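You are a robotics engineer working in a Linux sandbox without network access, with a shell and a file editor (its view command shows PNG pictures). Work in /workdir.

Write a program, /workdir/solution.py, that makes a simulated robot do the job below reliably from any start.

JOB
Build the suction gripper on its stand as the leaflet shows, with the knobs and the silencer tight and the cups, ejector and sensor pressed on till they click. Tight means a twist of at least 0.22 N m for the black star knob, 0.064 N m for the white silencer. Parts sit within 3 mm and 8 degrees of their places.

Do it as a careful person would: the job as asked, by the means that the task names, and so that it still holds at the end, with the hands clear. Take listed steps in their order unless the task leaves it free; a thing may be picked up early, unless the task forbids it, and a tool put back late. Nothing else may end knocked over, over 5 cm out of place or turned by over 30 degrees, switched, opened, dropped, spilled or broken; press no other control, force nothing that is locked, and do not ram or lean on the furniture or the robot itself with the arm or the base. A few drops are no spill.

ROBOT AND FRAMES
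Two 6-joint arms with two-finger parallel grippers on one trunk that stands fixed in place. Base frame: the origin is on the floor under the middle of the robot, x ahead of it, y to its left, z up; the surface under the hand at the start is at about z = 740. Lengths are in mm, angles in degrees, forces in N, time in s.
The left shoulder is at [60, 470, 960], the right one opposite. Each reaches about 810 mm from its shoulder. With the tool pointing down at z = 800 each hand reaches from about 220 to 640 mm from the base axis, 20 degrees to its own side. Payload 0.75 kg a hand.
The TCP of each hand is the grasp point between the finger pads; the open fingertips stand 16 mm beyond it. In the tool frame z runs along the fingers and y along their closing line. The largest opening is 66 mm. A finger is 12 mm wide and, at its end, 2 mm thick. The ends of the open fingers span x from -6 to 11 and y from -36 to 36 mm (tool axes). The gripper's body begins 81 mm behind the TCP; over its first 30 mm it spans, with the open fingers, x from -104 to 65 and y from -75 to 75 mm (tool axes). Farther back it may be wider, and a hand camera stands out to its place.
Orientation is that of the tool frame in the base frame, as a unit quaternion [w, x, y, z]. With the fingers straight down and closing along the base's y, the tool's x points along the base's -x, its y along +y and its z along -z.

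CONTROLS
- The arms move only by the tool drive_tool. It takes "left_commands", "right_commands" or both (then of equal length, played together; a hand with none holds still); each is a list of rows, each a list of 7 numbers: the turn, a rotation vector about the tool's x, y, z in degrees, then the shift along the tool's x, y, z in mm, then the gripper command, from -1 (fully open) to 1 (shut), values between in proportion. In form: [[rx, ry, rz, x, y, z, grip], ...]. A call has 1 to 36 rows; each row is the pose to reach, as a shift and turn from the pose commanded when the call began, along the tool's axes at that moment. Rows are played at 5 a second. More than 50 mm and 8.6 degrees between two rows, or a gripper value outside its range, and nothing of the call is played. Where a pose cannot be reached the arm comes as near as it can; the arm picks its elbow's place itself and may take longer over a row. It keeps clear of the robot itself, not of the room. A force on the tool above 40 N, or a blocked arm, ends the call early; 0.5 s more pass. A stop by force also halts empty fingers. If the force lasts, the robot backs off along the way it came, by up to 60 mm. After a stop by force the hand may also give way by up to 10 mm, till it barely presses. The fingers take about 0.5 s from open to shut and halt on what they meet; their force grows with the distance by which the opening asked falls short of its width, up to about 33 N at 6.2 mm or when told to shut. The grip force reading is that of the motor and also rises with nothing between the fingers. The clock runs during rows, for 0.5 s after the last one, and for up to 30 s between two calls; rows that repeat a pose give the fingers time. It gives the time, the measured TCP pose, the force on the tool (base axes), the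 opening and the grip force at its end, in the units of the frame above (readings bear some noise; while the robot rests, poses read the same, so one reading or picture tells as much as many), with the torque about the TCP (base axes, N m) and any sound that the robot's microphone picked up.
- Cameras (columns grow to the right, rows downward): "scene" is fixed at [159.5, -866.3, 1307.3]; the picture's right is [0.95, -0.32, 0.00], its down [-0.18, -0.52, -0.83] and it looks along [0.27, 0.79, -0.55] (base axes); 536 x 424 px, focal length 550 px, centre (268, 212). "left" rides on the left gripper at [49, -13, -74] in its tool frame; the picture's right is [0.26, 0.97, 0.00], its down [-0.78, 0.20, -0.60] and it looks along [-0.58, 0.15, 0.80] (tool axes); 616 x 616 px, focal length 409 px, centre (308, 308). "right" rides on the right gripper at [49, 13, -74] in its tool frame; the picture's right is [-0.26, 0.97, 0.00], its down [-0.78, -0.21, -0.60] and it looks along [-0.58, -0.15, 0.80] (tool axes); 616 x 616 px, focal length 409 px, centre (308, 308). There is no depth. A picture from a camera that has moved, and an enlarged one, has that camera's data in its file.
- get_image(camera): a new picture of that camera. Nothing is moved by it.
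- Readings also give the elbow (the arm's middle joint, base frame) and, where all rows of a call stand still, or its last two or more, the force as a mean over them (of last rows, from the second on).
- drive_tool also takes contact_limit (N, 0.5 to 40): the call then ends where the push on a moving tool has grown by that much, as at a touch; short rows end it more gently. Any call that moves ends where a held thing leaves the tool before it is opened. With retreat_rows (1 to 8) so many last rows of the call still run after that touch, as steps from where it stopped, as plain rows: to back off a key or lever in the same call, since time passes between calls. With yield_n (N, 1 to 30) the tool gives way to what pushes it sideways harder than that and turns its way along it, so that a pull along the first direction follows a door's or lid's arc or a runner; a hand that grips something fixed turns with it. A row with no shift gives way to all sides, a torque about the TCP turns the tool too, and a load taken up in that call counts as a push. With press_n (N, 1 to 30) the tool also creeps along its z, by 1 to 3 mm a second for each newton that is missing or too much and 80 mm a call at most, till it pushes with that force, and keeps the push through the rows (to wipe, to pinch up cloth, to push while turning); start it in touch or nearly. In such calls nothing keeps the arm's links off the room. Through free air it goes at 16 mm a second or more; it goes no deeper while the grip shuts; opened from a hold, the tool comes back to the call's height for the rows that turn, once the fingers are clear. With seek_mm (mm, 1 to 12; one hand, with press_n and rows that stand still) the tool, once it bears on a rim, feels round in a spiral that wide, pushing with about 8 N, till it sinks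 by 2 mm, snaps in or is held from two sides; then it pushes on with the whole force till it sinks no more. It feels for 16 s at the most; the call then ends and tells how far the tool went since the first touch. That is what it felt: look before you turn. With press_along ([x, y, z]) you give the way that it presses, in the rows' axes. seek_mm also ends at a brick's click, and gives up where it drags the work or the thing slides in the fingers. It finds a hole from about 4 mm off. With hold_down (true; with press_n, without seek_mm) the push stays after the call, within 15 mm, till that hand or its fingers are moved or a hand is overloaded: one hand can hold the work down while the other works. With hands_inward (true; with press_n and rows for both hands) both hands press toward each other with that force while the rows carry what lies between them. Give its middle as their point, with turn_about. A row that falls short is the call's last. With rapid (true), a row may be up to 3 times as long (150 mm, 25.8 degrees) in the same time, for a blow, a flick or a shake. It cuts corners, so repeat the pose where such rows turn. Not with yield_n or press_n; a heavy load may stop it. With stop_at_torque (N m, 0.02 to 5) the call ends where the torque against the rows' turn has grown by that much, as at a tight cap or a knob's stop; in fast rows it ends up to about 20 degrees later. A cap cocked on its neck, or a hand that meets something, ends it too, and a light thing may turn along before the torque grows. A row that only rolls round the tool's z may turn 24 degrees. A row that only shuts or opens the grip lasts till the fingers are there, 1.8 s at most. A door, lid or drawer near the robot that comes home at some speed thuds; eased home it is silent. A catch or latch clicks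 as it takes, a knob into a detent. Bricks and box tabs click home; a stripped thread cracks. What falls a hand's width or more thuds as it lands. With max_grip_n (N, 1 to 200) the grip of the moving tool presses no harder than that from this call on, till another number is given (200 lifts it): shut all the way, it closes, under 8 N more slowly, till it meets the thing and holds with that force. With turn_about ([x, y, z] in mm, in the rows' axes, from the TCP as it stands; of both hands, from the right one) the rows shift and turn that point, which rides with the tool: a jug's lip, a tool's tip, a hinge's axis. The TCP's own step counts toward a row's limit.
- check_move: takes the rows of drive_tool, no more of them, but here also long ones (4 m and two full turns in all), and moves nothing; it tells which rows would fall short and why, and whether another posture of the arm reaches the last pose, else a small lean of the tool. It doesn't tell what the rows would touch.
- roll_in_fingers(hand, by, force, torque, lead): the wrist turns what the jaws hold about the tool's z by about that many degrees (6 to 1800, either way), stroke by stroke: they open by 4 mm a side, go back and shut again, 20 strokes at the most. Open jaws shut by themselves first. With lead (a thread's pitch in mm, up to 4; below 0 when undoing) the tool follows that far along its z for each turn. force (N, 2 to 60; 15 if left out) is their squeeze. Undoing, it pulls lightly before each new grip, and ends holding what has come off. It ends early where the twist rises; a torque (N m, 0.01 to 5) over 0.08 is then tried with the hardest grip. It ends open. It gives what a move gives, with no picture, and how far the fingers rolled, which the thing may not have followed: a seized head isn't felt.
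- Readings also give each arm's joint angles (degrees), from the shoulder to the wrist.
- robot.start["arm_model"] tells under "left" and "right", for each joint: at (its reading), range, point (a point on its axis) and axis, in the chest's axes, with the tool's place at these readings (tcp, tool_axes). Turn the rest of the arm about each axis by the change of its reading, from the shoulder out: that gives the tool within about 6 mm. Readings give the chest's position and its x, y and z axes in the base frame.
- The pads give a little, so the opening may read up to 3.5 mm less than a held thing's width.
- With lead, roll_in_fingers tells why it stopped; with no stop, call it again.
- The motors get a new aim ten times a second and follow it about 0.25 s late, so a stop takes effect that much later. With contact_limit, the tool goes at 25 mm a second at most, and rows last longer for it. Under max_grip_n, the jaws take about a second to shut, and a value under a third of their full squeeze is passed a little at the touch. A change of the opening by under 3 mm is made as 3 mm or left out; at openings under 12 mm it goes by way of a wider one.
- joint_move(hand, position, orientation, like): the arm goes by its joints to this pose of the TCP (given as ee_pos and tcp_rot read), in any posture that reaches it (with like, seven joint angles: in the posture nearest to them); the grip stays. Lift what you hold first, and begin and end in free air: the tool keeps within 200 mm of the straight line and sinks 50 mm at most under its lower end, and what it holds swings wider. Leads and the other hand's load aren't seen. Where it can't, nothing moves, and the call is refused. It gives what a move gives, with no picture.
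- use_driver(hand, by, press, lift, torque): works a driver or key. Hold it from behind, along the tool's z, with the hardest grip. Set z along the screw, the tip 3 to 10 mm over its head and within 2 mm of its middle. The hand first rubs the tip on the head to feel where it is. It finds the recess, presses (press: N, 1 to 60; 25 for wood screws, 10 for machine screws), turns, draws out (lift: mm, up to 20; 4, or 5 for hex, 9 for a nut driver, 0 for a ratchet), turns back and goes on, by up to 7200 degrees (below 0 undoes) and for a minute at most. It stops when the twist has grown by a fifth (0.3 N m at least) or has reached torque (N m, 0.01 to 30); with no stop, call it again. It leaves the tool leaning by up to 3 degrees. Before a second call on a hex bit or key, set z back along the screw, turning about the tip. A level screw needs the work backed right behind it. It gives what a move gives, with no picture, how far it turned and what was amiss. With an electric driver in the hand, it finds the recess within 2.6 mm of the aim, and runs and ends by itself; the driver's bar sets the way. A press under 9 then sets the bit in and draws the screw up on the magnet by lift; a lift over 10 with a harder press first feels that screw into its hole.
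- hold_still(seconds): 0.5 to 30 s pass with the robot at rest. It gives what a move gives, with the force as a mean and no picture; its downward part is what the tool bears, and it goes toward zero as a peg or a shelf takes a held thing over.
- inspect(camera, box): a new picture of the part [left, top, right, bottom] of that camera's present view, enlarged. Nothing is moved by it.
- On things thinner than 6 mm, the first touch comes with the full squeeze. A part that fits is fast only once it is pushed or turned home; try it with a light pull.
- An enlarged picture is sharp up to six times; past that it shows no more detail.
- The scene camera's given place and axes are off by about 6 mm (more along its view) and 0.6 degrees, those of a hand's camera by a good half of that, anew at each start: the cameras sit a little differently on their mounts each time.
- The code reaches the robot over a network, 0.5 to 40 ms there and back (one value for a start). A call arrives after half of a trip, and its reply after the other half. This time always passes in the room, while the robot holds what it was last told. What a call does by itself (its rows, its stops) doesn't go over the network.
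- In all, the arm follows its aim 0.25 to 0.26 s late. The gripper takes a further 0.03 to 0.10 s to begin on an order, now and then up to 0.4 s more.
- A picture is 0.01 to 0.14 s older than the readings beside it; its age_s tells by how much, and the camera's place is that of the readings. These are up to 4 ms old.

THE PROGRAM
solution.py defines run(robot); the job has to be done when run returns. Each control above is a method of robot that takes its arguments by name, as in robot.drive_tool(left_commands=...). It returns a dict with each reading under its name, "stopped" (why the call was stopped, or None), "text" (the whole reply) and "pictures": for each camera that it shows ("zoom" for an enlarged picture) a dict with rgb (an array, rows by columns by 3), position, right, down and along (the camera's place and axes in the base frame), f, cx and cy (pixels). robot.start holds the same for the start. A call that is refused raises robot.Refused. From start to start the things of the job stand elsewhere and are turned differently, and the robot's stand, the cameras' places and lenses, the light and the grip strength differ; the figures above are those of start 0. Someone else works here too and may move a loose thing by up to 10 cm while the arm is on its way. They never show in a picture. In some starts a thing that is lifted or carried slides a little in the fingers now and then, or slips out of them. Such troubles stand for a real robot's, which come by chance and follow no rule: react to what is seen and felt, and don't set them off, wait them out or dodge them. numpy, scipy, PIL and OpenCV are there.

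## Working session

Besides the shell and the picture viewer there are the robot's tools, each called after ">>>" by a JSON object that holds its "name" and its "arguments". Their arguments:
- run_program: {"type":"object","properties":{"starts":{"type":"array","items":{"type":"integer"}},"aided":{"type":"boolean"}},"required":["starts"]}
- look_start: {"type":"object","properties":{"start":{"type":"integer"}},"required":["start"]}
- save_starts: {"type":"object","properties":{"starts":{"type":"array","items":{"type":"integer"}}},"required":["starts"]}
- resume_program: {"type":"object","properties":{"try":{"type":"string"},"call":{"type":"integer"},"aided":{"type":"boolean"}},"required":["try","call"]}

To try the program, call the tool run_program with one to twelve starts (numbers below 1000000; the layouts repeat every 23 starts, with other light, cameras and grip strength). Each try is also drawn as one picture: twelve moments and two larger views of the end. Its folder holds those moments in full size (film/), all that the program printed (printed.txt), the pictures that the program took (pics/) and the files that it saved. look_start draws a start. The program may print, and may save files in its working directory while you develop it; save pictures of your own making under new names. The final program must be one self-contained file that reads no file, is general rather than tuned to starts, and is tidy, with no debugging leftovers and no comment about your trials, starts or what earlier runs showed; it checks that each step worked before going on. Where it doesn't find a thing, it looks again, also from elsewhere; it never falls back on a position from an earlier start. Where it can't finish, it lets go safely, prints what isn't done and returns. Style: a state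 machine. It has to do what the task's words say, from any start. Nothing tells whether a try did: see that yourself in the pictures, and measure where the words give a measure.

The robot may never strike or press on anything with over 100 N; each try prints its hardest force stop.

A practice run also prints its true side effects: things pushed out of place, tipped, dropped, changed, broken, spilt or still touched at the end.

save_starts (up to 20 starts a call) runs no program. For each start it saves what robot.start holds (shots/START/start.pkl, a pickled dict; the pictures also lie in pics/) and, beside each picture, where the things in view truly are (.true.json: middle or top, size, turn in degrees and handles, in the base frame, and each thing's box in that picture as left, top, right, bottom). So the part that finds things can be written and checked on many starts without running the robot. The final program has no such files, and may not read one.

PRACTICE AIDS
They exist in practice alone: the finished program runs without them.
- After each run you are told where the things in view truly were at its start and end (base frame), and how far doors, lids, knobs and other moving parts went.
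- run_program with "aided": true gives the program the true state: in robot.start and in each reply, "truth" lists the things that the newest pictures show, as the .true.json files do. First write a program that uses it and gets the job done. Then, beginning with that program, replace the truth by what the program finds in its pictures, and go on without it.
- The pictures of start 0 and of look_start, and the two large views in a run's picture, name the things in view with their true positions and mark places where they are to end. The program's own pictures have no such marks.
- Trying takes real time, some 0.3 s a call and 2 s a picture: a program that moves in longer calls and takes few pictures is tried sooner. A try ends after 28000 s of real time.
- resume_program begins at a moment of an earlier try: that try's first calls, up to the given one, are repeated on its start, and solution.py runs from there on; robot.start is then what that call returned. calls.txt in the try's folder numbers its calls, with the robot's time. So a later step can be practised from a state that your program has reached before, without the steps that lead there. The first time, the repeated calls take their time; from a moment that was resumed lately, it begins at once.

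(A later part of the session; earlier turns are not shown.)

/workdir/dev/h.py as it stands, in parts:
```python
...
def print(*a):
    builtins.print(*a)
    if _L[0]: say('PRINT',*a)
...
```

View /workdir/m.png

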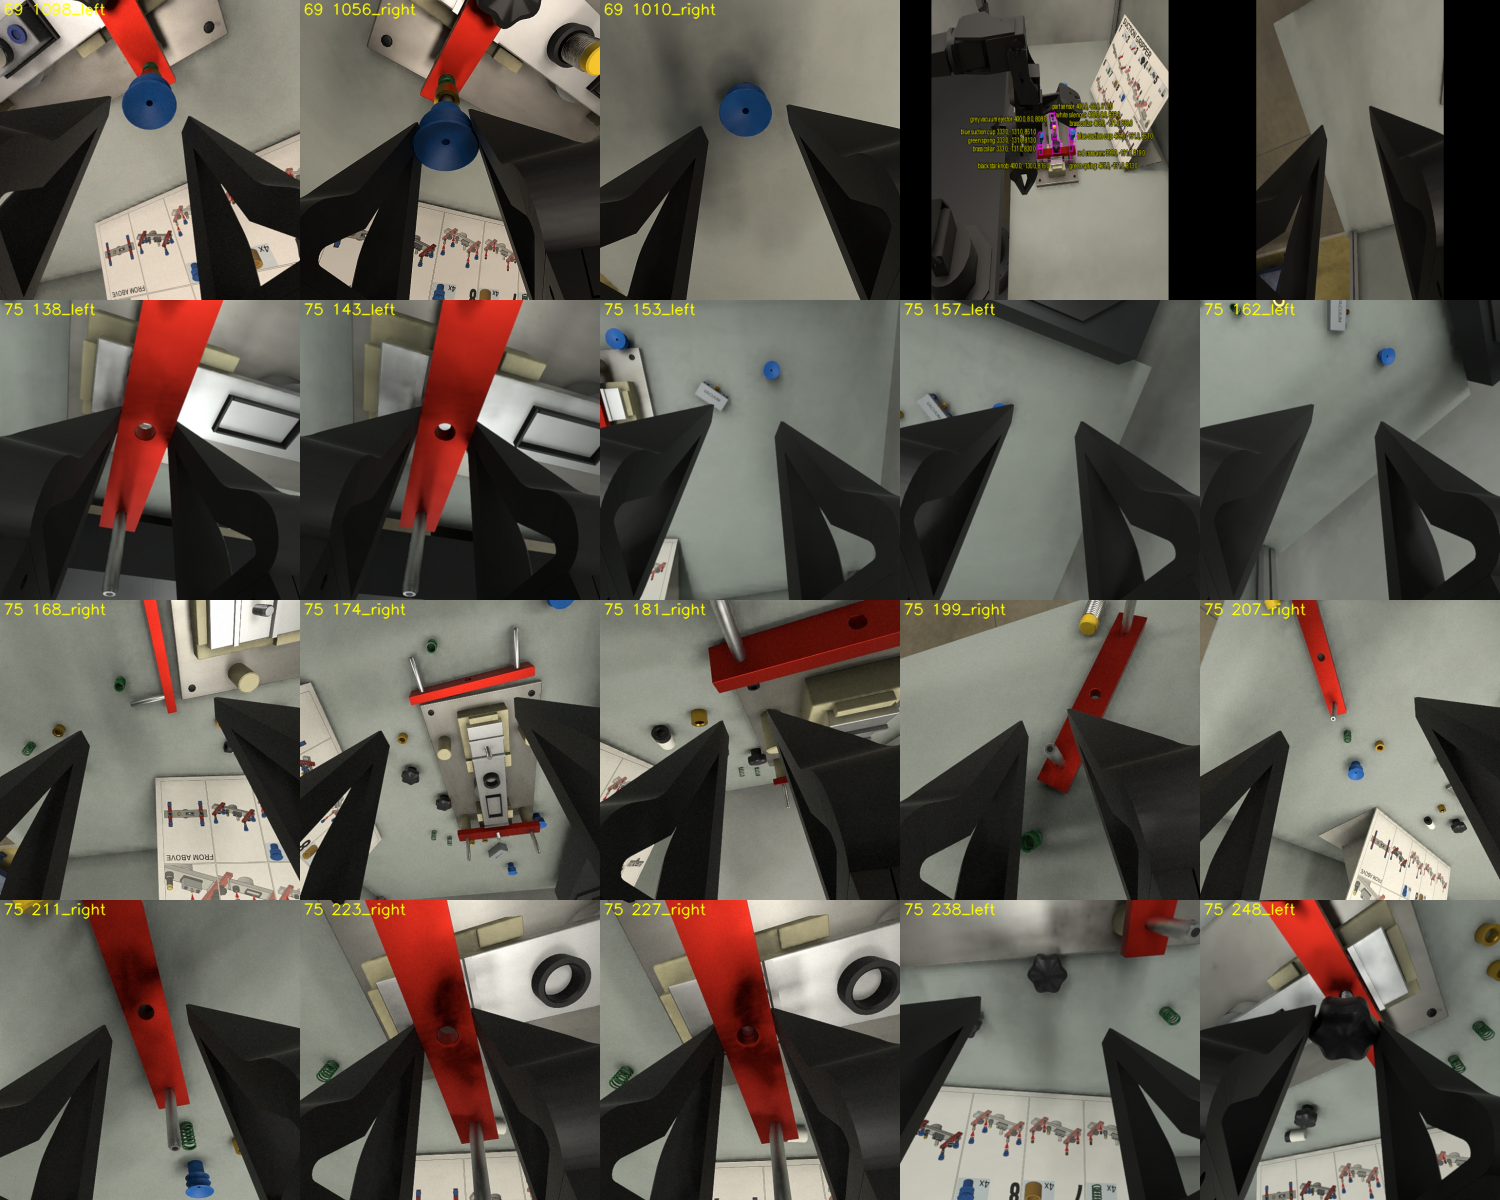

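>>> {"name": "run_program", "arguments": {"starts": [77,78,79,81,82,83,84,85,86,87,88,89], "aided": false}}

```text
start 77: the program ran to its end; ended at 1783 s after 878 calls; force stops 0; side effects: none; picture: runs/053_start77/film.png
truly, at the start (base frame, mm): green spring middle [509.0, 300.0, 751.0], turned -136.0 degrees; red cross arm middle [368.0, 326.0, 769.0], turned -102.0 degrees; red cross arm middle [506.0, -147.0, 769.0], turned 115.0 degrees; green spring middle [234.0, 259.0, 751.0], turned 127.0 degrees; green spring middle [494.0, -329.0, 751.0], turned -148.0 degrees; brass collar middle [588.0, 322.0, 746.0], turned -95.0 degrees; brass collar middle [618.0, 368.0, 746.0], turned -81.0 degrees; brass collar middle [308.0, -143.0, 746.0], turned 3.0 degrees; green spring middle [611.0, 113.0, 751.0], turned -46.0 degrees; brass collar middle [595.0, 50.0, 746.0], turned -170.0 degrees; blue suction cup middle [590.0, 463.0, 754.0], turned 81.0 degrees; blue suction cup middle [503.0, 440.0, 754.0], turned -5.0 degrees; black star knob middle [524.0, 143.0, 753.0], turned 50.0 degrees; blue suction cup middle [421.0, -263.0, 754.0], turned -155.0 degrees; blue suction cup middle [302.0, -277.0, 754.0], turned 54.0 degrees; grey vacuum ejector middle [276.0, 423.0, 751.0], turned 134.0 degrees
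truly, at the end (base frame, mm): green spring middle [466.0, 189.0, 813.0], turned -161.0 degrees; red cross arm middle [400.0, 189.0, 819.0], turned -90.0 degrees; red cross arm middle [399.0, -30.0, 819.0], turned 90.0 degrees; green spring middle [333.0, 190.0, 813.0], turned 98.0 degrees; green spring middle [333.0, -31.0, 813.0], turned -100.0 degrees; brass collar middle [466.0, 189.0, 830.0], turned -124.0 degrees; brass collar middle [334.0, 190.0, 830.0], turned -111.0 degrees; brass collar middle [333.0, -31.0, 830.0], turned 20.0 degrees; green spring middle [464.0, -30.0, 813.0], turned -45.0 degrees; brass collar middle [465.0, -30.0, 830.0], turned 125.0 degrees; blue suction cup middle [466.0, 189.0, 851.0], turned 35.0 degrees; blue suction cup middle [334.0, 190.0, 851.0], turned -47.0 degrees; black star knob middle [401.0, 190.0, 815.0], turned -29.0 degrees; blue suction cup middle [465.0, -30.0, 851.0], turned -167.0 degrees; blue suction cup middle [333.0, -31.0, 851.0], turned 71.0 degrees; grey vacuum ejector middle [400.0, 108.0, 808.0], turned -90.0 degrees
sensor, grasp: the part is not where it was
The suction gripper is built.

start 78: the program ran to its end; ended at 1783 s after 932 calls; force stops 0; side effects: none; picture: runs/053_start78/film.png
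truly, at the start (base frame, mm): green spring middle [484.0, 128.0, 751.0], turned -178.0 degrees; red cross arm middle [278.0, 315.0, 769.0], turned 76.0 degrees; red cross arm middle [372.0, -262.0, 769.0], turned 111.0 degrees; green spring middle [217.0, 249.0, 751.0], turned 85.0 degrees; green spring middle [239.0, -110.0, 751.0], turned -141.0 degrees; brass collar middle [477.0, 244.0, 746.0], turned 43.0 degrees; brass collar middle [379.0, 196.0, 746.0], turned 49.0 degrees; brass collar middle [519.0, -215.0, 746.0], turned 126.0 degrees; green spring middle [492.0, 23.0, 751.0], turned -173.0 degrees; brass collar middle [185.0, -413.0, 746.0], turned -163.0 degrees; blue suction cup middle [441.0, 328.0, 754.0], turned 117.0 degrees; blue suction cup middle [524.0, 201.0, 754.0], turned -49.0 degrees; black star knob middle [482.0, -77.0, 753.0], turned -130.0 degrees; blue suction cup middle [548.0, -278.0, 754.0], turned 22.0 degrees; blue suction cup middle [369.0, -492.0, 754.0], turned 75.0 degrees; grey vacuum ejector middle [529.0, 351.0, 751.0], turned 162.0 degrees
truly, at the end (base frame, mm): red cross arm middle [350.0, 91.0, 819.0], turned 90.0 degrees; red cross arm middle [350.0, -130.0, 819.0], turned 90.0 degrees; green spring middle [416.0, 91.0, 813.0], turned -172.0 degrees; green spring middle [283.0, -130.0, 813.0], turned -53.0 degrees; brass collar middle [416.0, 91.0, 830.0], turned 26.0 degrees; brass collar middle [283.0, -130.0, 830.0], turned -98.0 degrees; blue suction cup middle [284.0, 91.0, 851.0], turned 70.0 degrees; blue suction cup middle [416.0, 91.0, 851.0], turned -82.0 degrees; black star knob middle [349.0, -129.0, 815.0], turned -160.0 degrees; blue suction cup middle [284.0, -129.0, 851.0], turned 53.0 degrees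; grey vacuum ejector middle [350.0, 9.0, 808.0], turned -90.0 degrees; black star knob middle [350.0, 91.0, 815.0], turned 92.0 degrees; white silencer middle [350.0, 9.0, 833.0], turned 59.0 degrees; part sensor middle [350.0, -65.0, 812.0], turned 57.0 degrees
The suction gripper is built.

start 79: the program ran to its end; ended at 1697 s after 859 calls; force stops 0; side effects: none; picture: runs/053_start79/film.png
truly, at the start (base frame, mm): green spring middle [512.0, 268.0, 751.0], turned -95.0 degrees; red cross arm middle [426.0, 425.0, 769.0], turned 19.0 degrees; red cross arm middle [338.0, -125.0, 769.0], turned 86.0 degrees; green spring middle [663.0, 385.0, 751.0], turned 90.0 degrees; green spring middle [535.0, 163.0, 751.0], turned 47.0 degrees; brass collar middle [453.0, 158.0, 746.0], turned 128.0 degrees; brass collar middle [292.0, 337.0, 746.0], turned 101.0 degrees; brass collar middle [466.0, -42.0, 746.0], turned -31.0 degrees; green spring middle [573.0, 175.0, 751.0], turned 82.0 degrees; blue suction cup middle [334.0, 581.0, 754.0], turned -99.0 degrees; blue suction cup middle [251.0, 405.0, 754.0], turned -124.0 degrees; black star knob middle [530.0, 336.0, 753.0], turned 123.0 degrees; blue suction cup middle [379.0, -216.0, 754.0], turned 12.0 degrees; blue suction cup middle [277.0, -246.0, 754.0], turned 108.0 degrees; grey vacuum ejector middle [537.0, 545.0, 751.0], turned 156.0 degrees; black star knob middle [485.0, -183.0, 753.0], turned 97.0 degrees
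truly, at the end (base frame, mm): green spring middle [417.0, 238.0, 813.0], turned -125.0 degrees; red cross arm middle [351.0, 239.0, 819.0], turned 89.0 degrees; red cross arm middle [350.0, 20.0, 819.0], turned 90.0 degrees; green spring middle [416.0, 19.0, 813.0], turned 26.0 degrees; green spring middle [284.0, 21.0, 813.0], turned 17.0 degrees; brass collar middle [285.0, 240.0, 830.0], turned 65.0 degrees; brass collar middle [417.0, 238.0, 830.0], turned 115.0 degrees; brass collar middle [284.0, 21.0, 830.0], turned 41.0 degrees; green spring middle [285.0, 239.0, 813.0], turned 72.0 degrees; brass collar middle [416.0, 20.0, 830.0], turned -82.0 degrees; blue suction cup middle [285.0, 240.0, 851.0], turned -174.0 degrees; blue suction cup middle [417.0, 238.0, 851.0], turned -155.0 degrees; black star knob middle [351.0, 239.0, 815.0], turned 63.0 degrees; blue suction cup middle [416.0, 19.0, 851.0], turned 59.0 degrees; blue suction cup middle [284.0, 20.0, 851.0], turned 113.0 degrees; grey vacuum ejector middle [350.0, 157.0, 808.0], turned 90.0 degrees
left star knob, grasp: the part is not where it was
The suction gripper is built.

start 81: the program ran to its end; ended at 1974 s after 1060 calls; force stops 0; side effects: none; picture: runs/053_start81/film.png
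truly, at the start (base frame, mm): green spring middle [621.0, 281.0, 751.0], turned 62.0 degrees; red cross arm middle [427.0, 269.0, 769.0], turned 132.0 degrees; red cross arm middle [308.0, -284.0, 769.0], turned -106.0 degrees; green spring middle [547.0, 431.0, 751.0], turned -83.0 degrees; green spring middle [502.0, -289.0, 751.0], turned 174.0 degrees; brass collar middle [577.0, 131.0, 746.0], turned -104.0 degrees; brass collar middle [511.0, 150.0, 746.0], turned 87.0 degrees; brass collar middle [608.0, -222.0, 746.0], turned 98.0 degrees; green spring middle [551.0, -108.0, 751.0], turned -159.0 degrees; brass collar middle [561.0, -64.0, 746.0], turned 167.0 degrees; blue suction cup middle [294.0, 389.0, 754.0], turned -98.0 degrees; blue suction cup middle [574.0, 351.0, 754.0], turned -40.0 degrees; black star knob middle [567.0, 186.0, 753.0], turned 124.0 degrees; blue suction cup middle [466.0, -414.0, 754.0], turned -22.0 degrees; blue suction cup middle [548.0, -315.0, 754.0], turned -156.0 degrees; grey vacuum ejector middle [253.0, 226.0, 751.0], turned -10.0 degrees
truly, at the end (base frame, mm): green spring middle [465.0, 90.0, 813.0], turned -3.0 degrees; red cross arm middle [399.0, 91.0, 819.0], turned 90.0 degrees; red cross arm middle [400.0, -130.0, 819.0], turned -90.0 degrees; green spring middle [333.0, 90.0, 813.0], turned -130.0 degrees; green spring middle [333.0, -131.0, 813.0], turned -156.0 degrees; brass collar middle [466.0, 91.0, 830.0], turned -104.0 degrees; brass collar middle [333.0, 90.0, 830.0], turned 6.0 degrees; brass collar middle [466.0, -130.0, 830.0], turned 157.0 degrees; green spring middle [466.0, -131.0, 813.0], turned -160.0 degrees; brass collar middle [334.0, -131.0, 830.0], turned 4.0 degrees; blue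 suction cup middle [333.0, 90.0, 851.0], turned -141.0 degrees; blue suction cup middle [465.0, 91.0, 851.0], turned -71.0 degrees; black star knob middle [400.0, 90.0, 815.0], turned 79.0 degrees; blue suction cup middle [466.0, -130.0, 851.0], turned 8.0 degrees; blue suction cup middle [334.0, -131.0, 851.0], turned -116.0 degrees; grey vacuum ejector middle [400.0, 8.0, 808.0], turned 90.0 degrees
left cross arm, insert: the part does not go on
left cross arm, insert: the part does not go on
The suction gripper is built.

start 82: the program ran to its end; ended at 1953 s after 1000 calls; force stops 0; side effects: none; picture: runs/053_start82/film.png
truly, at the start (base frame, mm): green spring middle [555.0, -61.0, 751.0], turned 177.0 degrees; red cross arm middle [364.0, 299.0, 769.0], turned -83.0 degrees; red cross arm middle [346.0, -301.0, 769.0], turned -83.0 degrees; green spring middle [560.0, 162.0, 751.0], turned -12.0 degrees; green spring middle [623.0, 220.0, 751.0], turned 123.0 degrees; brass collar middle [532.0, 330.0, 746.0], turned -10.0 degrees; brass collar middle [400.0, 504.0, 746.0], turned -96.0 degrees; brass collar middle [653.0, -225.0, 746.0], turned 31.0 degrees; green spring middle [546.0, -105.0, 751.0], turned -16.0 degrees; brass collar middle [580.0, -195.0, 746.0], turned 64.0 degrees; blue suction cup middle [607.0, 355.0, 754.0], turned 32.0 degrees; blue suction cup middle [713.0, 348.0, 754.0], turned -66.0 degrees; black star knob middle [539.0, 68.0, 753.0], turned -69.0 degrees; blue suction cup middle [265.0, -169.0, 754.0], turned -162.0 degrees; blue suction cup middle [510.0, -248.0, 754.0], turned 146.0 degrees; grey vacuum ejector middle [464.0, 384.0, 751.0], turned 143.0 degrees
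truly, at the end (base frame, mm): green spring middle [466.0, -29.0, 813.0], turned 159.0 degrees; red cross arm middle [399.0, 191.0, 819.0], turned -90.0 degrees; red cross arm middle [400.0, -30.0, 819.0], turned -90.0 degrees; green spring middle [334.0, 191.0, 813.0], turned 113.0 degrees; brass collar middle [333.0, 191.0, 830.0], turned -40.0 degrees; brass collar middle [466.0, -29.0, 830.0], turned 46.0 degrees; blue suction cup middle [465.0, 191.0, 851.0], turned 5.0 degrees; blue suction cup middle [333.0, 191.0, 851.0], turned -123.0 degrees; black star knob middle [400.0, 191.0, 815.0], turned -105.0 degrees; blue suction cup middle [466.0, -30.0, 851.0], turned 17.0 degrees; blue suction cup middle [334.0, -30.0, 851.0], turned 161.0 degrees; grey vacuum ejector middle [400.0, 109.0, 808.0], turned -90.0 degrees; black star knob middle [400.0, -29.0, 815.0], turned -147.0 degrees; white silencer middle [400.0, 109.0, 833.0], turned -66.0 degrees; part sensor middle [400.0, 35.0, 812.0], turned -34.0 degrees
The suction gripper is built.

start 83: the program ran to its end; ended at 1889 s after 934 calls; force stops 0; side effects: none; picture: runs/053_start83/film.png
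truly, at the start (base frame, mm): green spring middle [239.0, -9.0, 751.0], turned -171.0 degrees; red cross arm middle [431.0, 237.0, 769.0], turned -94.0 degrees; red cross arm middle [716.0, -372.0, 769.0], turned 159.0 degrees; green spring middle [296.0, 93.0, 751.0], turned -64.0 degrees; green spring middle [527.0, -89.0, 751.0], turned 57.0 degrees; brass collar middle [312.0, 321.0, 746.0], turned -9.0 degrees; brass collar middle [277.0, 278.0, 746.0], turned 32.0 degrees; brass collar middle [277.0, -118.0, 746.0], turned -62.0 degrees; brass collar middle [382.0, -337.0, 746.0], turned 157.0 degrees; blue suction cup middle [599.0, 122.0, 754.0], turned -103.0 degrees; blue suction cup middle [307.0, 415.0, 754.0], turned -27.0 degrees; black star knob middle [527.0, 28.0, 753.0], turned -173.0 degrees; blue suction cup middle [556.0, -280.0, 754.0], turned 143.0 degrees; blue suction cup middle [337.0, -257.0, 754.0], turned -90.0 degrees; grey vacuum ejector middle [492.0, 326.0, 751.0], turned 17.0 degrees; black star knob middle [499.0, 177.0, 753.0], turned 57.0 degrees
truly, at the end (base frame, mm): red cross arm middle [399.0, 91.0, 819.0], turned -90.0 degrees; red cross arm middle [398.0, -129.0, 819.0], turned -90.0 degrees; green spring middle [465.0, 91.0, 813.0], turned -109.0 degrees; brass collar middle [465.0, 91.0, 830.0], turned 34.0 degrees; green spring middle [464.0, -129.0, 813.0], turned 157.0 degrees; blue suction cup middle [465.0, 91.0, 851.0], turned -119.0 degrees; blue suction cup middle [333.0, 91.0, 851.0], turned -76.0 degrees; black star knob middle [399.0, -129.0, 815.0], turned 83.0 degrees; blue suction cup middle [332.0, -129.0, 851.0], turned 160.0 degrees; blue suction cup middle [464.0, -129.0, 851.0], turned -90.0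 degrees; grey vacuum ejector middle [399.0, 9.0, 808.0], turned -90.0 degrees; black star knob middle [399.0, 91.0, 815.0], turned 61.0 degrees; white silencer middle [399.0, 9.0, 833.0], turned -62.0 degrees; part sensor middle [399.0, -65.0, 812.0], turned 178.0 degrees
sensor, grasp: the part is not where it was
The suction gripper is built.

start 84: the program ran to its end; ended at 1813 s after 898 calls; force stops 0; side effects: none; picture: runs/053_start84/film.png
truly, at the start (base frame, mm): green spring middle [467.0, 178.0, 751.0], turned -21.0 degrees; red cross arm middle [416.0, 286.0, 769.0], turned -92.0 degrees; red cross arm middle [337.0, -380.0, 769.0], turned -106.0 degrees; green spring middle [460.0, 455.0, 751.0], turned -15.0 degrees; green spring middle [517.0, 42.0, 751.0], turned 36.0 degrees; brass collar middle [297.0, 364.0, 746.0], turned 62.0 degrees; brass collar middle [221.0, 326.0, 746.0], turned -88.0 degrees; brass collar middle [454.0, -235.0, 746.0], turned 120.0 degrees; green spring middle [257.0, -281.0, 751.0], turned -111.0 degrees; brass collar middle [324.0, -308.0, 746.0], turned 3.0 degrees; blue suction cup middle [302.0, 229.0, 754.0], turned 70.0 degrees; blue suction cup middle [230.0, 424.0, 754.0], turned 98.0 degrees; black star knob middle [499.0, -9.0, 753.0], turned -129.0 degrees; blue suction cup middle [458.0, -123.0, 754.0], turned -8.0 degrees; blue suction cup middle [585.0, -341.0, 754.0], turned 33.0 degrees; grey vacuum ejector middle [478.0, 124.0, 751.0], turned 19.0 degrees
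truly, at the end (base frame, mm): green spring middle [416.0, 138.0, 813.0], turned 57.0 degrees; red cross arm middle [350.0, 139.0, 819.0], turned -91.0 degrees; red cross arm middle [348.0, -80.0, 819.0], turned -91.0 degrees; green spring middle [284.0, 139.0, 813.0], turned -77.0 degrees; green spring middle [282.0, -80.0, 813.0], turned 18.0 degrees; brass collar middle [416.0, 138.0, 830.0], turned 48.0 degrees; brass collar middle [414.0, -82.0, 830.0], turned 133.0 degrees; green spring middle [414.0, -81.0, 813.0], turned -111.0 degrees; brass collar middle [282.0, -80.0, 830.0], turned 45.0 degrees; blue suction cup middle [416.0, 138.0, 851.0], turned 103.0 degrees; blue suction cup middle [284.0, 140.0, 851.0], turned 52.0 degrees; black star knob middle [349.0, -81.0, 815.0], turned -147.0 degrees; blue suction cup middle [282.0, -79.0, 851.0], turned 53.0 degrees; blue suction cup middle [414.0, -82.0, 851.0], turned 63.0 degrees; grey vacuum ejector middle [350.0, 57.0, 808.0], turned 90.0 degrees; black star knob middle [350.0, 139.0, 815.0], turned -24.0 degrees
second right collar, grasp: the part is not where it was
The suction gripper is built.

start 85: the program ran to its end; ended at 1118 s after 513 calls; force stops 0; side effects: none; picture: runs/053_start85/film.png
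truly, at the start (base frame, mm): green spring middle [590.0, -88.0, 751.0], turned 103.0 degrees; red cross arm middle [336.0, 206.0, 769.0], turned -69.0 degrees; red cross arm middle [651.0, -375.0, 769.0], turned -111.0 degrees; green spring middle [626.0, 162.0, 751.0], turned -162.0 degrees; green spring middle [301.0, -294.0, 751.0], turned -69.0 degrees; brass collar middle [292.0, 332.0, 746.0], turned 10.0 degrees; brass collar middle [520.0, -33.0, 746.0], turned -98.0 degrees; brass collar middle [608.0, -44.0, 746.0], turned 122.0 degrees; green spring middle [570.0, -1.0, 751.0], turned 152.0 degrees; brass collar middle [525.0, -206.0, 746.0], turned 166.0 degrees; blue suction cup middle [364.0, 328.0, 754.0], turned -124.0 degrees; black star knob middle [553.0, 203.0, 753.0], turned -144.0 degrees; blue suction cup middle [624.0, -207.0, 754.0], turned -59.0 degrees; blue suction cup middle [532.0, -127.0, 754.0], turned -99.0 degrees; grey vacuum ejector middle [316.0, 451.0, 751.0], turned 29.0 degrees; black star knob middle [291.0, -123.0, 753.0], turned -155.0 degrees
truly, at the end (base frame, mm): green spring middle [590.0, -88.0, 751.0], turned 103.0 degrees; red cross arm middle [400.0, 90.0, 819.0], turned -90.0 degrees; red cross arm middle [398.0, -129.0, 819.0], turned -90.0 degrees; green spring middle [626.0, 162.0, 751.0], turned -162.0 degrees; green spring middle [301.0, -294.0, 751.0], turned -69.0 degrees; brass collar middle [292.0, 332.0, 746.0], turned 10.0 degrees; brass collar middle [520.0, -33.0, 746.0], turned -98.0 degrees; brass collar middle [608.0, -44.0, 746.0], turned 122.0 degrees; green spring middle [570.0, -1.0, 751.0], turned 152.0 degrees; brass collar middle [525.0, -206.0, 746.0], turned 166.0 degrees;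 blue suction cup middle [475.0, 243.0, 754.0], turned -162.0 degrees; blue suction cup middle [364.0, 328.0, 754.0], turned -124.0 degrees; black star knob middle [400.0, 91.0, 815.0], turned 169.0 degrees; blue suction cup middle [624.0, -207.0, 754.0], turned -59.0 degrees; blue suction cup middle [532.0, -127.0, 754.0], turned -99.0 degrees; grey vacuum ejector middle [400.0, 12.0, 811.0], turned -91.0 degrees
ejector, align: the part has left the fingers
No part was found for the ejector.
Not done: ejector, silencer, first left spring, second left spring, first right spring, second right spring, first left collar, second left collar, first right collar, second right collar, first left cup, second left cup, first right cup, second right cup.

start 86: the program ran to its end; ended at 2108 s after 1069 calls; force stops 0; side effects: none; picture: runs/053_start86/film.png
truly, at the start (base frame, mm): green spring middle [587.0, -103.0, 751.0], turned 141.0 degrees; red cross arm middle [412.0, 228.0, 769.0], turned -99.0 degrees; red cross arm middle [654.0, -219.0, 769.0], turned -15.0 degrees; green spring middle [573.0, 132.0, 751.0], turned 23.0 degrees; green spring middle [501.0, -354.0, 751.0], turned 59.0 degrees; brass collar middle [629.0, 75.0, 746.0], turned -79.0 degrees; brass collar middle [413.0, 169.0, 746.0], turned -31.0 degrees; brass collar middle [312.0, -120.0, 746.0], turned 26.0 degrees; green spring middle [284.0, -437.0, 751.0], turned -102.0 degrees; brass collar middle [535.0, -377.0, 746.0], turned -94.0 degrees; blue suction cup middle [371.0, 331.0, 754.0], turned 67.0 degrees; blue suction cup middle [726.0, 295.0, 754.0], turned 139.0 degrees; black star knob middle [577.0, 242.0, 753.0], turned -104.0 degrees; blue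 suction cup middle [407.0, -385.0, 754.0], turned -39.0 degrees; blue suction cup middle [330.0, -403.0, 754.0], turned 49.0 degrees; grey vacuum ejector middle [567.0, 395.0, 751.0], turned -36.0 degrees
truly, at the end (base frame, mm): red cross arm middle [449.0, 91.0, 819.0], turned -90.0 degrees; red cross arm middle [450.0, -129.0, 819.0], turned 90.0 degrees; green spring middle [514.0, 90.0, 813.0], turned 55.0 degrees; brass collar middle [515.0, 90.0, 830.0], turned 20.0 degrees; blue suction cup middle [383.0, 91.0, 851.0], turned 36.0 degrees; blue suction cup middle [515.0, 90.0, 851.0], turned -53.0 degrees; black star knob middle [449.0, 91.0, 815.0], turned -170.0 degrees; blue suction cup middle [516.0, -129.0, 851.0], turned -7.0 degrees; blue suction cup middle [384.0, -128.0, 851.0], turned 79.0 degrees; grey vacuum ejector middle [449.0, 9.0, 808.0], turned -91.0 degrees; black star knob middle [449.0, -129.0, 815.0], turned 22.0 degrees; white silencer middle [449.0, 9.0, 833.0], turned -73.0 degrees; part sensor middle [449.0, -65.0, 812.0], turned -16.0 degrees
The suction gripper is built.

start 87: the program ran to its end; ended at 1902 s after 953 calls; force stops 1, the hardest at 40 N; side effects: none; picture: runs/053_start87/film.png
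truly, at the start (base frame, mm): green spring middle [487.0, 405.0, 751.0], turned -19.0 degrees; red cross arm middle [372.0, 223.0, 769.0], turned -89.0 degrees; red cross arm middle [312.0, -245.0, 769.0], turned -116.0 degrees; green spring middle [540.0, 21.0, 751.0], turned -162.0 degrees; green spring middle [579.0, 102.0, 751.0], turned 16.0 degrees; brass collar middle [488.0, 246.0, 746.0], turned 123.0 degrees; brass collar middle [341.0, 419.0, 746.0], turned -66.0 degrees; brass collar middle [532.0, -363.0, 746.0], turned 118.0 degrees; green spring middle [248.0, -475.0, 751.0], turned -143.0 degrees; brass collar middle [510.0, -126.0, 746.0], turned -81.0 degrees; blue suction cup middle [324.0, 289.0, 754.0], turned 56.0 degrees; blue suction cup middle [416.0, 300.0, 754.0], turned -131.0 degrees; black star knob middle [478.0, 305.0, 753.0], turned 31.0 degrees; blue suction cup middle [551.0, -430.0, 754.0], turned 155.0 degrees; blue suction cup middle [461.0, -382.0, 754.0], turned -130.0 degrees; grey vacuum ejector middle [527.0, 186.0, 751.0], turned 105.0 degrees
truly, at the end (base frame, mm): green spring middle [334.0, 90.0, 813.0], turned -65.0 degrees; red cross arm middle [400.0, 89.0, 819.0], turned -90.0 degrees; red cross arm middle [399.0, -130.0, 819.0], turned -90.0 degrees; green spring middle [465.0, -130.0, 813.0], turned -144.0 degrees; green spring middle [466.0, 88.0, 813.0], turned -1.0 degrees; brass collar middle [466.0, 88.0, 830.0], turned 109.0 degrees; brass collar middle [334.0, 89.0, 830.0], turned -112.0 degrees; brass collar middle [333.0, -131.0, 830.0], turned 155.0 degrees; green spring middle [333.0, -130.0, 813.0], turned -102.0 degrees; brass collar middle [465.0, -130.0, 830.0], turned 145.0 degrees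; blue suction cup middle [466.0, 88.0, 851.0], turned 40.0 degrees; blue suction cup middle [334.0, 89.0, 851.0], turned -161.0 degrees; black star knob middle [399.0, 89.0, 815.0], turned 8.0 degrees; blue suction cup middle [333.0, -130.0, 851.0], turned -161.0 degrees; blue suction cup middle [465.0, -130.0, 851.0], turned -100.0 degrees; grey vacuum ejector middle [399.0, 7.0, 808.0], turned 90.0 degrees
left star knob, grasp: the part is not where it was
sensor, grasp: the part does not lift
The suction gripper is built.

start 88: the program ran to its end; ended at 2081 s after 1062 calls; force stops 0; side effects: none; picture: runs/053_start88/film.png
truly, at the start (base frame, mm): green spring middle [569.0, 349.0, 751.0], turned 44.0 degrees; red cross arm middle [256.0, 558.0, 769.0], turned -174.0 degrees; red cross arm middle [451.0, -239.0, 769.0], turned -75.0 degrees; green spring middle [577.0, 534.0, 751.0], turned 36.0 degrees; green spring middle [559.0, -70.0, 751.0], turned -43.0 degrees; brass collar middle [560.0, 311.0, 746.0], turned 86.0 degrees; brass collar middle [552.0, 385.0, 746.0], turned 17.0 degrees; brass collar middle [509.0, 80.0, 746.0], turned 94.0 degrees; green spring middle [419.0, -36.0, 751.0], turned -99.0 degrees; brass collar middle [396.0, 79.0, 746.0], turned 174.0 degrees; blue suction cup middle [339.0, 524.0, 754.0], turned 6.0 degrees; blue suction cup middle [443.0, 606.0, 754.0], turned 145.0 degrees; black star knob middle [581.0, 161.0, 753.0], turned 83.0 degrees; blue suction cup middle [556.0, 220.0, 754.0], turned -58.0 degrees; blue suction cup middle [248.0, 124.0, 754.0], turned 62.0 degrees; grey vacuum ejector middle [429.0, 497.0, 751.0], turned 158.0 degrees
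truly, at the end (base frame, mm): red cross arm middle [400.0, 391.0, 819.0], turned 90.0 degrees; red cross arm middle [400.0, 170.0, 819.0], turned 89.0 degrees; brass collar middle [466.0, 391.0, 830.0], turned 86.0 degrees; green spring middle [466.0, 390.0, 813.0], turned -68.0 degrees; blue suction cup middle [334.0, 171.0, 851.0], turned -54.0 degrees; blue suction cup middle [334.0, 391.0, 851.0], turned 114.0 degrees; black star knob middle [400.0, 390.0, 815.0], turned 75.0 degrees; blue suction cup middle [466.0, 391.0, 851.0], turned -43.0 degrees; blue suction cup middle [466.0, 169.0, 851.0], turned 61.0 degrees; grey vacuum ejector middle [400.0, 308.0, 808.0], turned -90.0 degrees; black star knob middle [400.0, 170.0, 815.0], turned 172.0 degrees; white silencer middle [400.0, 308.0, 833.0], turned -27.0 degrees; part sensor middle [400.0, 234.0, 812.0], turned -19.0 degrees; gripper beam middle [400.0, 280.0, 784.0], turned -90.0 degrees
ejector, grasp: the fingers do not get down to the part
first left spring, grasp: the hand does not settle over the part
The suction gripper is built.

start 89: the program ran to its end; ended at 1821 s after 933 calls; force stops 0; side effects: none; picture: runs/053_start89/film.png
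truly, at the start (base frame, mm): green spring middle [555.0, 60.0, 751.0], turned -40.0 degrees; red cross arm middle [445.0, 315.0, 769.0], turned -90.0 degrees; red cross arm middle [386.0, -215.0, 769.0], turned 170.0 degrees; green spring middle [488.0, -260.0, 751.0], turned 135.0 degrees; brass collar middle [549.0, 236.0, 746.0], turned 19.0 degrees; brass collar middle [622.0, 395.0, 746.0], turned -166.0 degrees; brass collar middle [574.0, -196.0, 746.0], turned 34.0 degrees; green spring middle [272.0, 32.0, 751.0], turned 122.0 degrees; brass collar middle [497.0, -313.0, 746.0], turned -161.0 degrees; blue suction cup middle [299.0, 378.0, 754.0], turned 2.0 degrees; blue suction cup middle [448.0, 447.0, 754.0], turned 42.0 degrees; black star knob middle [551.0, 139.0, 753.0], turned 126.0 degrees; blue suction cup middle [430.0, -335.0, 754.0], turned 162.0 degrees; blue suction cup middle [337.0, -338.0, 754.0], turned 155.0 degrees; grey vacuum ejector middle [525.0, 407.0, 751.0], turned -45.0 degrees; black star knob middle [634.0, -280.0, 753.0], turned -154.0 degrees
truly, at the end (base frame, mm): red cross arm middle [401.0, 189.0, 819.0], turned -90.0 degrees; red cross arm middle [398.0, -31.0, 819.0], turned 90.0 degrees; brass collar middle [467.0, 189.0, 830.0], turned 5.0 degrees; green spring middle [467.0, 189.0, 813.0], turned 137.0 degrees; blue suction cup middle [335.0, 190.0, 851.0], turned -26.0 degrees; blue suction cup middle [467.0, 189.0, 851.0], turned -3.0 degrees; black star knob middle [401.0, 190.0, 815.0], turned 84.0 degrees; blue suction cup middle [464.0, -31.0, 851.0], turned -137.0 degrees; blue suction cup middle [332.0, -30.0, 851.0], turned 169.0 degrees; grey vacuum ejector middle [400.0, 108.0, 808.0], turned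 -90.0 degrees; black star knob middle [399.0, -30.0, 815.0], turned -167.0 degrees; white silencer middle [400.0, 108.0, 833.0], turned -44.0 degrees; part sensor middle [399.0, 34.0, 812.0], turned -77.0 degrees
ejector, check_spot: the part is not where it was put
first left collar, approach: the part is not where it was
The suction gripper is built.
```

```bash
cd /workdir
python3 - <<'E'
import glob,cv2,numpy as np
from PIL import Image
p=sorted(glob.glob(f'runs/053_start85/pics/*.png'),key=lambda f:int(f.split('/')[-1].split('_')[0]))
def tile(f):
    im=cv2.resize(np.array(Image.open(f).convert('RGB')),(300,300),interpolation=cv2.INTER_AREA);cv2.putText(im,f.split('/')[-1][:-4],(3,14),0,.5,(255,255,0),1,cv2.LINE_AA);return im
L=[l.split() for l in open('runs/053_start85/calls.txt')]
print(len(p),''.join('g' if l[3]=='get_image' else 'd' for l in L[390:]))
n=sum(l[3]=='get_image' for l in L[445:])
ims=[tile(f) for f in p[-n-8:][:10]]
Image.fromarray(np.vstack([np.hstack(ims[i:i+5]) for i in range(0,10,5)])).save('m.png')
E
cat dev/mk.sh; sed -n '/^class Seat/,/^STEPS/p' dev/p5_world.py dev/p1_geom.py dev/p2_vision.py | head -30; grep -n -A10 "^STEPS" dev/p*.py | cut -d- -f3- | cut -c1-150; sed -n '/def observe/,/^    def [a-z_]*(self.*):$/p' dev/p5_world.py; sed -n '/def obstacles/,/return/p;/def furniture/,/return/p;/def seat_pose/,/return/p' dev/p5_world.py
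```

```text
102 dgddgdgddddddddgddgdgdddddddddgddddddgdgdgdddddddddgdgdgdgdgdgddgdgdgdgdgdgdgdgdgdgdgdgddgdgdgdgdgdgdgdgdgddgdgdgdgdgdgdgdd
#!/bin/bash
# mk.sh [RESUME checkpoint] [extra file]
cd /workdir/dev; cat p[0-9]_*.py h.py > ../solution.py
echo "RESUME='$1'" >> ../solution.py
echo "def STOP(job,state): return False" >> ../solution.py
echo "def SETUP(robot): pass" >> ../solution.py
[ -n "$2" ] && cat $2 >> ../solution.py
python3 -c "import ast;ast.parse(open('/workdir/solution.py').read())"
dev/p8_plan.py:29:STEPS = leaflet_steps()
SEATS = {seat.name: seat for seats in STEPS for seat in seats}
SCREWED, PRESSED = ("knob", "silencer"), ("sensor", "ejector", "cup")


class Pinch:
    """A place where the fingers can take a part, by the pose of an upright hand there."""

    def __init__(self, frame, width, depths, cost=0.0, at_seat=0.0, skew=0):
        self.frame, self.width, self.depths = frame, width, depths
        self.cost, self.at_seat = cost, at_seat
    def observe(self, view):
        """Brings the map of the table and the list of loose parts up to date; gives the parts in the picture."""
        finder = Finder(view, self)
        shown, pixels = self.cells_in(view)
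        dark = cv2.morphologyEx(np.uint8(finder.looks[..., 2] < -0.15), cv2.MORPH_OPEN, np.ones((45, 45)))
        self.seen |= shown & (view.sample(dark, pixels) == 0)
        self.table |= shown & (view.sample(np.uint8(finder.bare & finder.near & ~finder.plate), pixels) > 0)
        unconfirmed, found = list(self.loose), []
        for part in finder.search():
            alike = [old for old in unconfirmed if old.kind == part.kind]
            old = min(alike, key=lambda old: norm(old.middle - part.middle), default=None)
            if old is None or norm(old.middle - part.middle) > (60 if part.kind == "arm" else 16):
                self.loose.append(part)
                old = part
            else:
                unconfirmed.remove(old)
                if part.doubt < max(1.2 * old.doubt, 330):
                    vars(old).update(vars(part))
            found.append(old)
        for old in unconfirmed:
            if finder.is_gone(old) or any(norm(old.middle - part.middle) < 12 and part.doubt < old.doubt for part in found):
                self.loose.remove(old)
        return found

    def calibrate(self):
    def furniture(self):
        things = [(STAND, self.stand), (LEAFLET, self.leaflet), (ARM_BENCH, self.bench)]
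        return [thing for thing in things if thing[1] is not None] + [part.body for part in self.fitted.values()]
    def obstacles(self, without=(), seats=()):
        """All but some loose parts, and with the given seats filled."""
        return Obstacles(self.furniture() + [part.body for part in self.loose if part not in without]
    def seat_pose(self, seat):
        if seat.base in self.fitted:
            return self.fitted[seat.base].place @ seat.place
```

View /workdir/m.png

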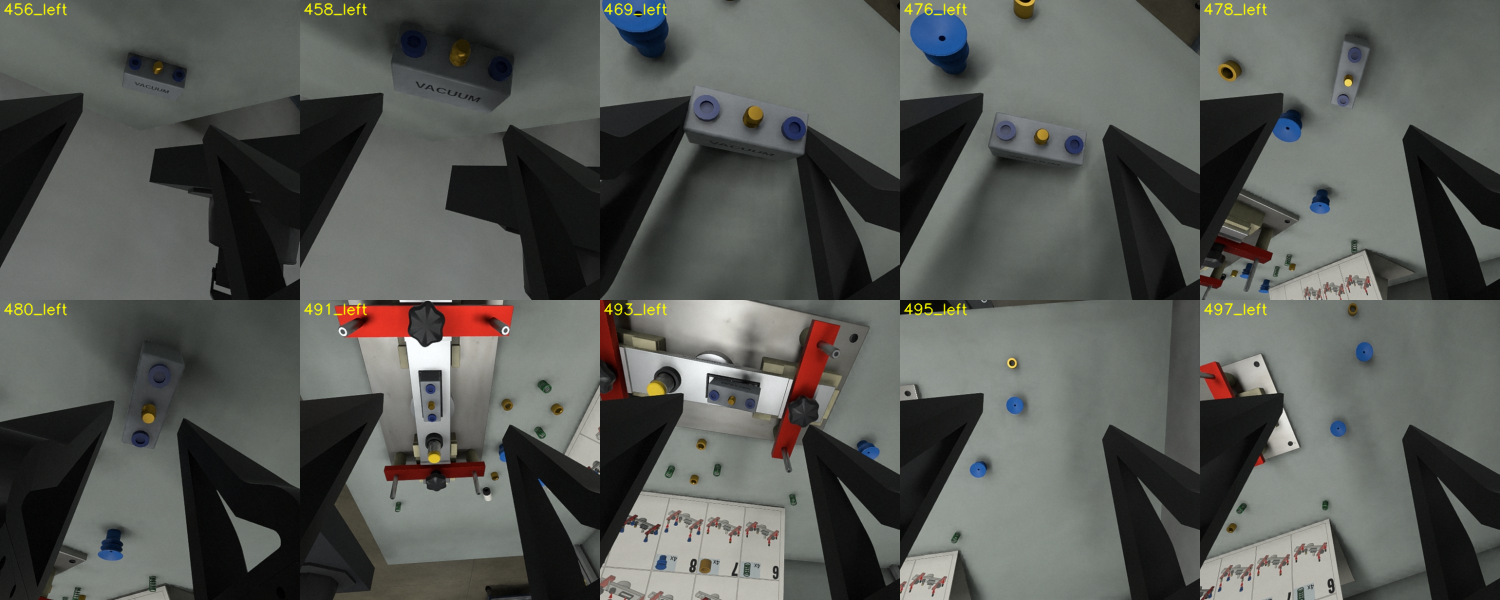

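```bash
cd /workdir/dev; sed -n '/^class Finder/,$p' p6_find.py | cut -c1-160; sed -n 1,28p p8_plan.py; grep -n "^BEAM\|^PLATE\|^RISE\|^HOVER\|^RESTS\|^HEIGHTS\|^PERIODS" p*.py | cut -c1-200
```

```text
class Finder:
    """Searches a hand's picture for the parts that rest on the table or on the stand's plate."""

    def __init__(self, view, world):
        self.view, self.world = view, world
        load = [] if view.arm.load is None else [(SHAPES[view.arm.load.kind], view.tool @ view.arm.load.place)]
        self.things = view.bodies(world.furniture() + load)
        fingers, (_, stand), *rest = self.things
        self.free = ~view.hidden([fingers, (STAND[1:], stand), *rest], 3)
        self.plate = view.hidden([(STAND[:1], stand)], 0)
        grid = np.stack(np.meshgrid(*map(np.arange, view.size)), axis=-1)
        self.near = world.in_range(view.on_level(grid, TABLE + 10), 15)
        self.looks = view.looks - background(view, self.free & self.near & ~self.plate)
        self.looks[self.plate] = (view.looks - background(view, self.free & self.plate))[self.plate]
        self.bare = np.all(abs(self.looks) < (0.03, 0.04, 0.13), axis=-1) & self.free
        self.scores = {material: score * self.free for material, score in material_scores(self.looks).items()}

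    def compare(self, kind, places, reach):
        """Shifts each candidate place to where the picture shows its materials best; gives the best of them all."""
        view, solids = self.view, SHAPES[kind]
        materials = list(dict.fromkeys(solid.material for solid in solids))
        middles = np.array([apply(place, (0, 0, HEIGHTS[kind] / 2)) for place in places])
        to_camera = inv(view.camera)
        centre, depth = view.pixels(middles.mean(0)), apply(to_camera, middles.mean(0))[2]
        zoom = min(1.0, (0.5 if kind == "arm" else 1.0) * depth / view.f)
        outlines = [[(view.project(apply(to_camera @ place, solid.corners)) - centre) * zoom for solid in solids]
                    for place in places]
        half = int(min(200, max(abs(points).max() for outline in outlines for points in outline))) + 2
        border = int(reach * view.f / depth * zoom) + 1
        warp, size = np.c_[np.eye(2) * zoom, half + border - centre * zoom], (2 * (half + border) + 1,) * 2
        scores = cv2.warpAffine(cv2.merge([self.scores[material] for material in materials]), warp, size)
        best = (-np.inf,)
        for place, middle, outline in zip(places, middles, outlines):
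            sketch = np.zeros((2 * half + 1, 2 * half + 1, len(materials)), np.float32)
            centres = np.array([apply(place, solid.corners.mean(0)) for solid in solids])
            for index in np.argsort(centres[:, 2] - 0.1 * apply(to_camera, centres)[:, 2]):
                colour = [float(material == solids[index].material) for material in materials]
                cv2.fillConvexPoly(sketch, cv2.convexHull(np.int32((outline[index] + half) * 16)), colour, shift=4)
            _, merit, _, corner = cv2.minMaxLoc(cv2.matchTemplate(scores, sketch, cv2.TM_CCORR))
            if merit > best[0]:
                best = merit, sketch.sum(2), corner, place, middle
        merit, sketch, (left, top), place, middle = best
        free = cv2.warpAffine(np.float32(self.free), warp, size)[top:top + len(sketch), left:left + len(sketch)]
        moved = view.on_level(view.pixels(middle) + (np.array([left, top]) - border) / zoom, middle[2])
        part, shown = Part(kind, shift(*moved - middle) @ place), (free * sketch).sum()
        part.merit, part.match, part.shown = merit / zoom ** 2, merit / max(shown, 1.0), shown / max(sketch.sum(), 1.0)
        return part

    def explain(self, kind, clue, pixel):
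        """The resting pose of a kind of part that best explains a patch of its telling material."""
        marks = [solid.corners.mean(0) for solid in SHAPES[kind] if solid.material.replace("yellow", "brass") == clue]
        floors = [TABLE] + [TABLE + PLATE] * bool(self.world.off_plate(self.view.on_level(pixel, TABLE + PLATE + 6)) < 0)
        options = []
        for floor, (index, rest) in itertools.product(floors, enumerate(RESTS[kind])):
            period = dict(PERIODS, knob=60).get(kind, 1) if abs(rest[2, 2]) > 0.9 else 180 if kind in REVERSIBLE else 360
            places = []
            for yaw in range(0, period, 6 if kind == "arm" else 15):
                mark = apply(spin(z=yaw) @ rest, np.mean(marks, axis=0))
                places.append(shift(*self.view.on_level(pixel, floor + mark[2]) - mark) @ spin(z=yaw) @ rest)
            part = self.compare(kind, places, 50 if kind == "arm" else 10)
            if (self.world.off_plate(part.middle) < 0) == (floor > TABLE) and self.world.in_range(part.middle):
                part.rest = index
                options.append(part)
        return options

    def refine(self, part):
        """Fits a part's outline to the edges in the picture, and rates how well they bear it out."""
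        view = self.view
        rocking = 6.0 if part.rest and part.kind in ("arm", "knob", "cup") else 0.4
        guess = inv(view.camera) @ part.place
        reach = np.clip(2.5 * view.f / guess[2, 3], 4, 12) * (2 if part.kind == "arm" else 1)
        fit = Fit(view, SHAPES[part.kind], guess, [rocking, rocking, 10, 6, 6, 1.5], self.things,
                  (reach, reach * 0.6, 3, 2), level_frame(part), spacing=3.0)
        part.place, part.support = view.camera @ fit.place, fit.support
        sight = view.camera[:3, 3] - part.middle
        part.doubt = norm(sight) ** 2 / sight[2] / (part.shown * max(fit.support, 0.1))
        return fit.support - 0.3 * min(fit.error, 2)

    def identify(self, clue, pixel):
        """The part that a patch of a telling material belongs to, if any."""
        options = [part for kind in CLUES[clue][1] for part in self.explain(kind, clue, pixel)]
        most = max([part.merit for part in options], default=0)
        rated = []
        for part in options:
            usual = part.rest == (part.kind in LYING)
            whole = part.shown > (0.45 if usual and part.kind == "arm" else 0.7 if usual else 0.85)
            if part.merit > (0.4 if usual else 0.6) * most and part.match > 0.2:
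                rating = self.refine(part) + 0.6 * part.merit / most + usual * min(part.doubt, 600) / 1500
                rated.append((rating, len(rated), part if whole and part.support > 0.45 else None))
        return max(rated)[2] if rated else None

    def is_gone(self, part):
        """Whether the picture shows the bare ground where a part was."""
        sight = self.view.camera[:3, 3] - part.middle
        if norm(sight) > min(640, 1.8 * sight[2]) or not self.view.inside(self.view.pixels(part.middle), 10):
            return False
        covered = self.view.hidden(self.view.bodies([part.body])[1:], 0)
        empty = self.bare & (abs(self.looks[..., 2]) < 0.06)
        return empty[covered].sum() > 0.8 * max(covered.sum(), 1) and self.compare(part.kind, [part.place], 7).match < 0

    def search(self):
        view, found, taken = self.view, [], np.zeros_like(self.free)
        for clue, (least, _) in CLUES.items():
            patches = cv2.morphologyEx(np.uint8((self.scores[clue] > 0.35) & self.near), cv2.MORPH_CLOSE, np.ones((5, 5)))
            for _ in range(2):
                _, labels, stats, centres = cv2.connectedComponentsWithStats(patches & ~taken)
                for label in 1 + np.argsort(-stats[1:, 4])[:12]:
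                    sight = view.camera[:3, 3] - view.on_level(centres[label], TABLE + 10)
                    area = stats[label, 4] * (norm(sight) / view.f) ** 2
                    plausible = norm(sight) < min(700, 1.9 * sight[2]) and least < area < 3000 + 20 * least
                    part = self.identify(clue, centres[label]) if plausible else None
                    if part:
                        covered = view.hidden(view.bodies([part.body])[1:], 3)
                        around = (cv2.dilate(np.uint8(covered), np.ones((21, 21))) > covered) & self.free & ~taken
                    if part and self.bare[around].sum() > 0.45 * around.sum():
                        found.append(part)
                        taken |= covered
                        for score in self.scores.values():
                            score[covered] = np.minimum(score[covered], 0)
                    else:
                        patches[labels == label] = 0
        return found


# ---------------------------------------------------------------- seats and grasps

class Seat:
    """Where one part belongs, in the frame of the stand or of the part on another seat."""

    def __init__(self, name, kind, base, place, entry):
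        self.name, self.kind, self.base, self.place = name, kind, base, place
        self.entry = entry  # how high above the seat the part first meets what it goes onto


def leaflet_steps():
    """The seats in the order of the leaflet; within one step the order is free."""
    ends = {"left": STUD_Y, "right": -STUD_Y}
    steps = [[Seat(f"{end} cross arm", "arm", None, shift(0, y, BEAM), 24) for end, y in ends.items()],
             [Seat(f"{end} star knob", "knob", None, shift(0, y, BEAM + BAR), 11.5) for end, y in ends.items()],
             [Seat("sensor", "sensor", None, shift(0, RING_Y, BEAM), 12),
              Seat("ejector", "ejector", None, shift(0, FRAME_Y, BEAM) @ spin(z=90), 5.5)],
             [Seat("silencer", "silencer", "ejector", shift(z=26), 9)]]
    height = BAR
    for kind in ("spring", "collar", "cup"):
        steps.append([Seat(f"{pin} {end} {kind}", kind, f"{end} cross arm", shift(x, 0, height), PIN_TOP - height)
                      for end in ends for pin, x in (("first", PIN_X), ("second", -PIN_X))])
        height += HEIGHTS[kind]
    return steps


p1_geom.py:164:PLATE, BEAM = 11.0, 50.0  # tops of the stand's plate and of the beam, above the table
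p1_geom.py:234:HEIGHTS = {kind: max(solid.corners[:, 2].max() for solid in solids) for kind, solids in SHAPES.items()}
p1_geom.py:236:PERIODS = {"arm": 180, "ejector": 180}  # the other parts fit their seats however they are turned
p1_geom.py:264:RESTS = {kind: [resting(kind, tilt) for tilt in [(0, 0, 0)] + TILTS.get(kind, [(0, 90, 0)])] for kind in SHAPES}
p8_plan.py:67:RISE = 28.0  # the open fingers wait this high above a pinch
p8_plan.py:69:HOVER = 16.0  # a part waits this high above what it goes onto
```

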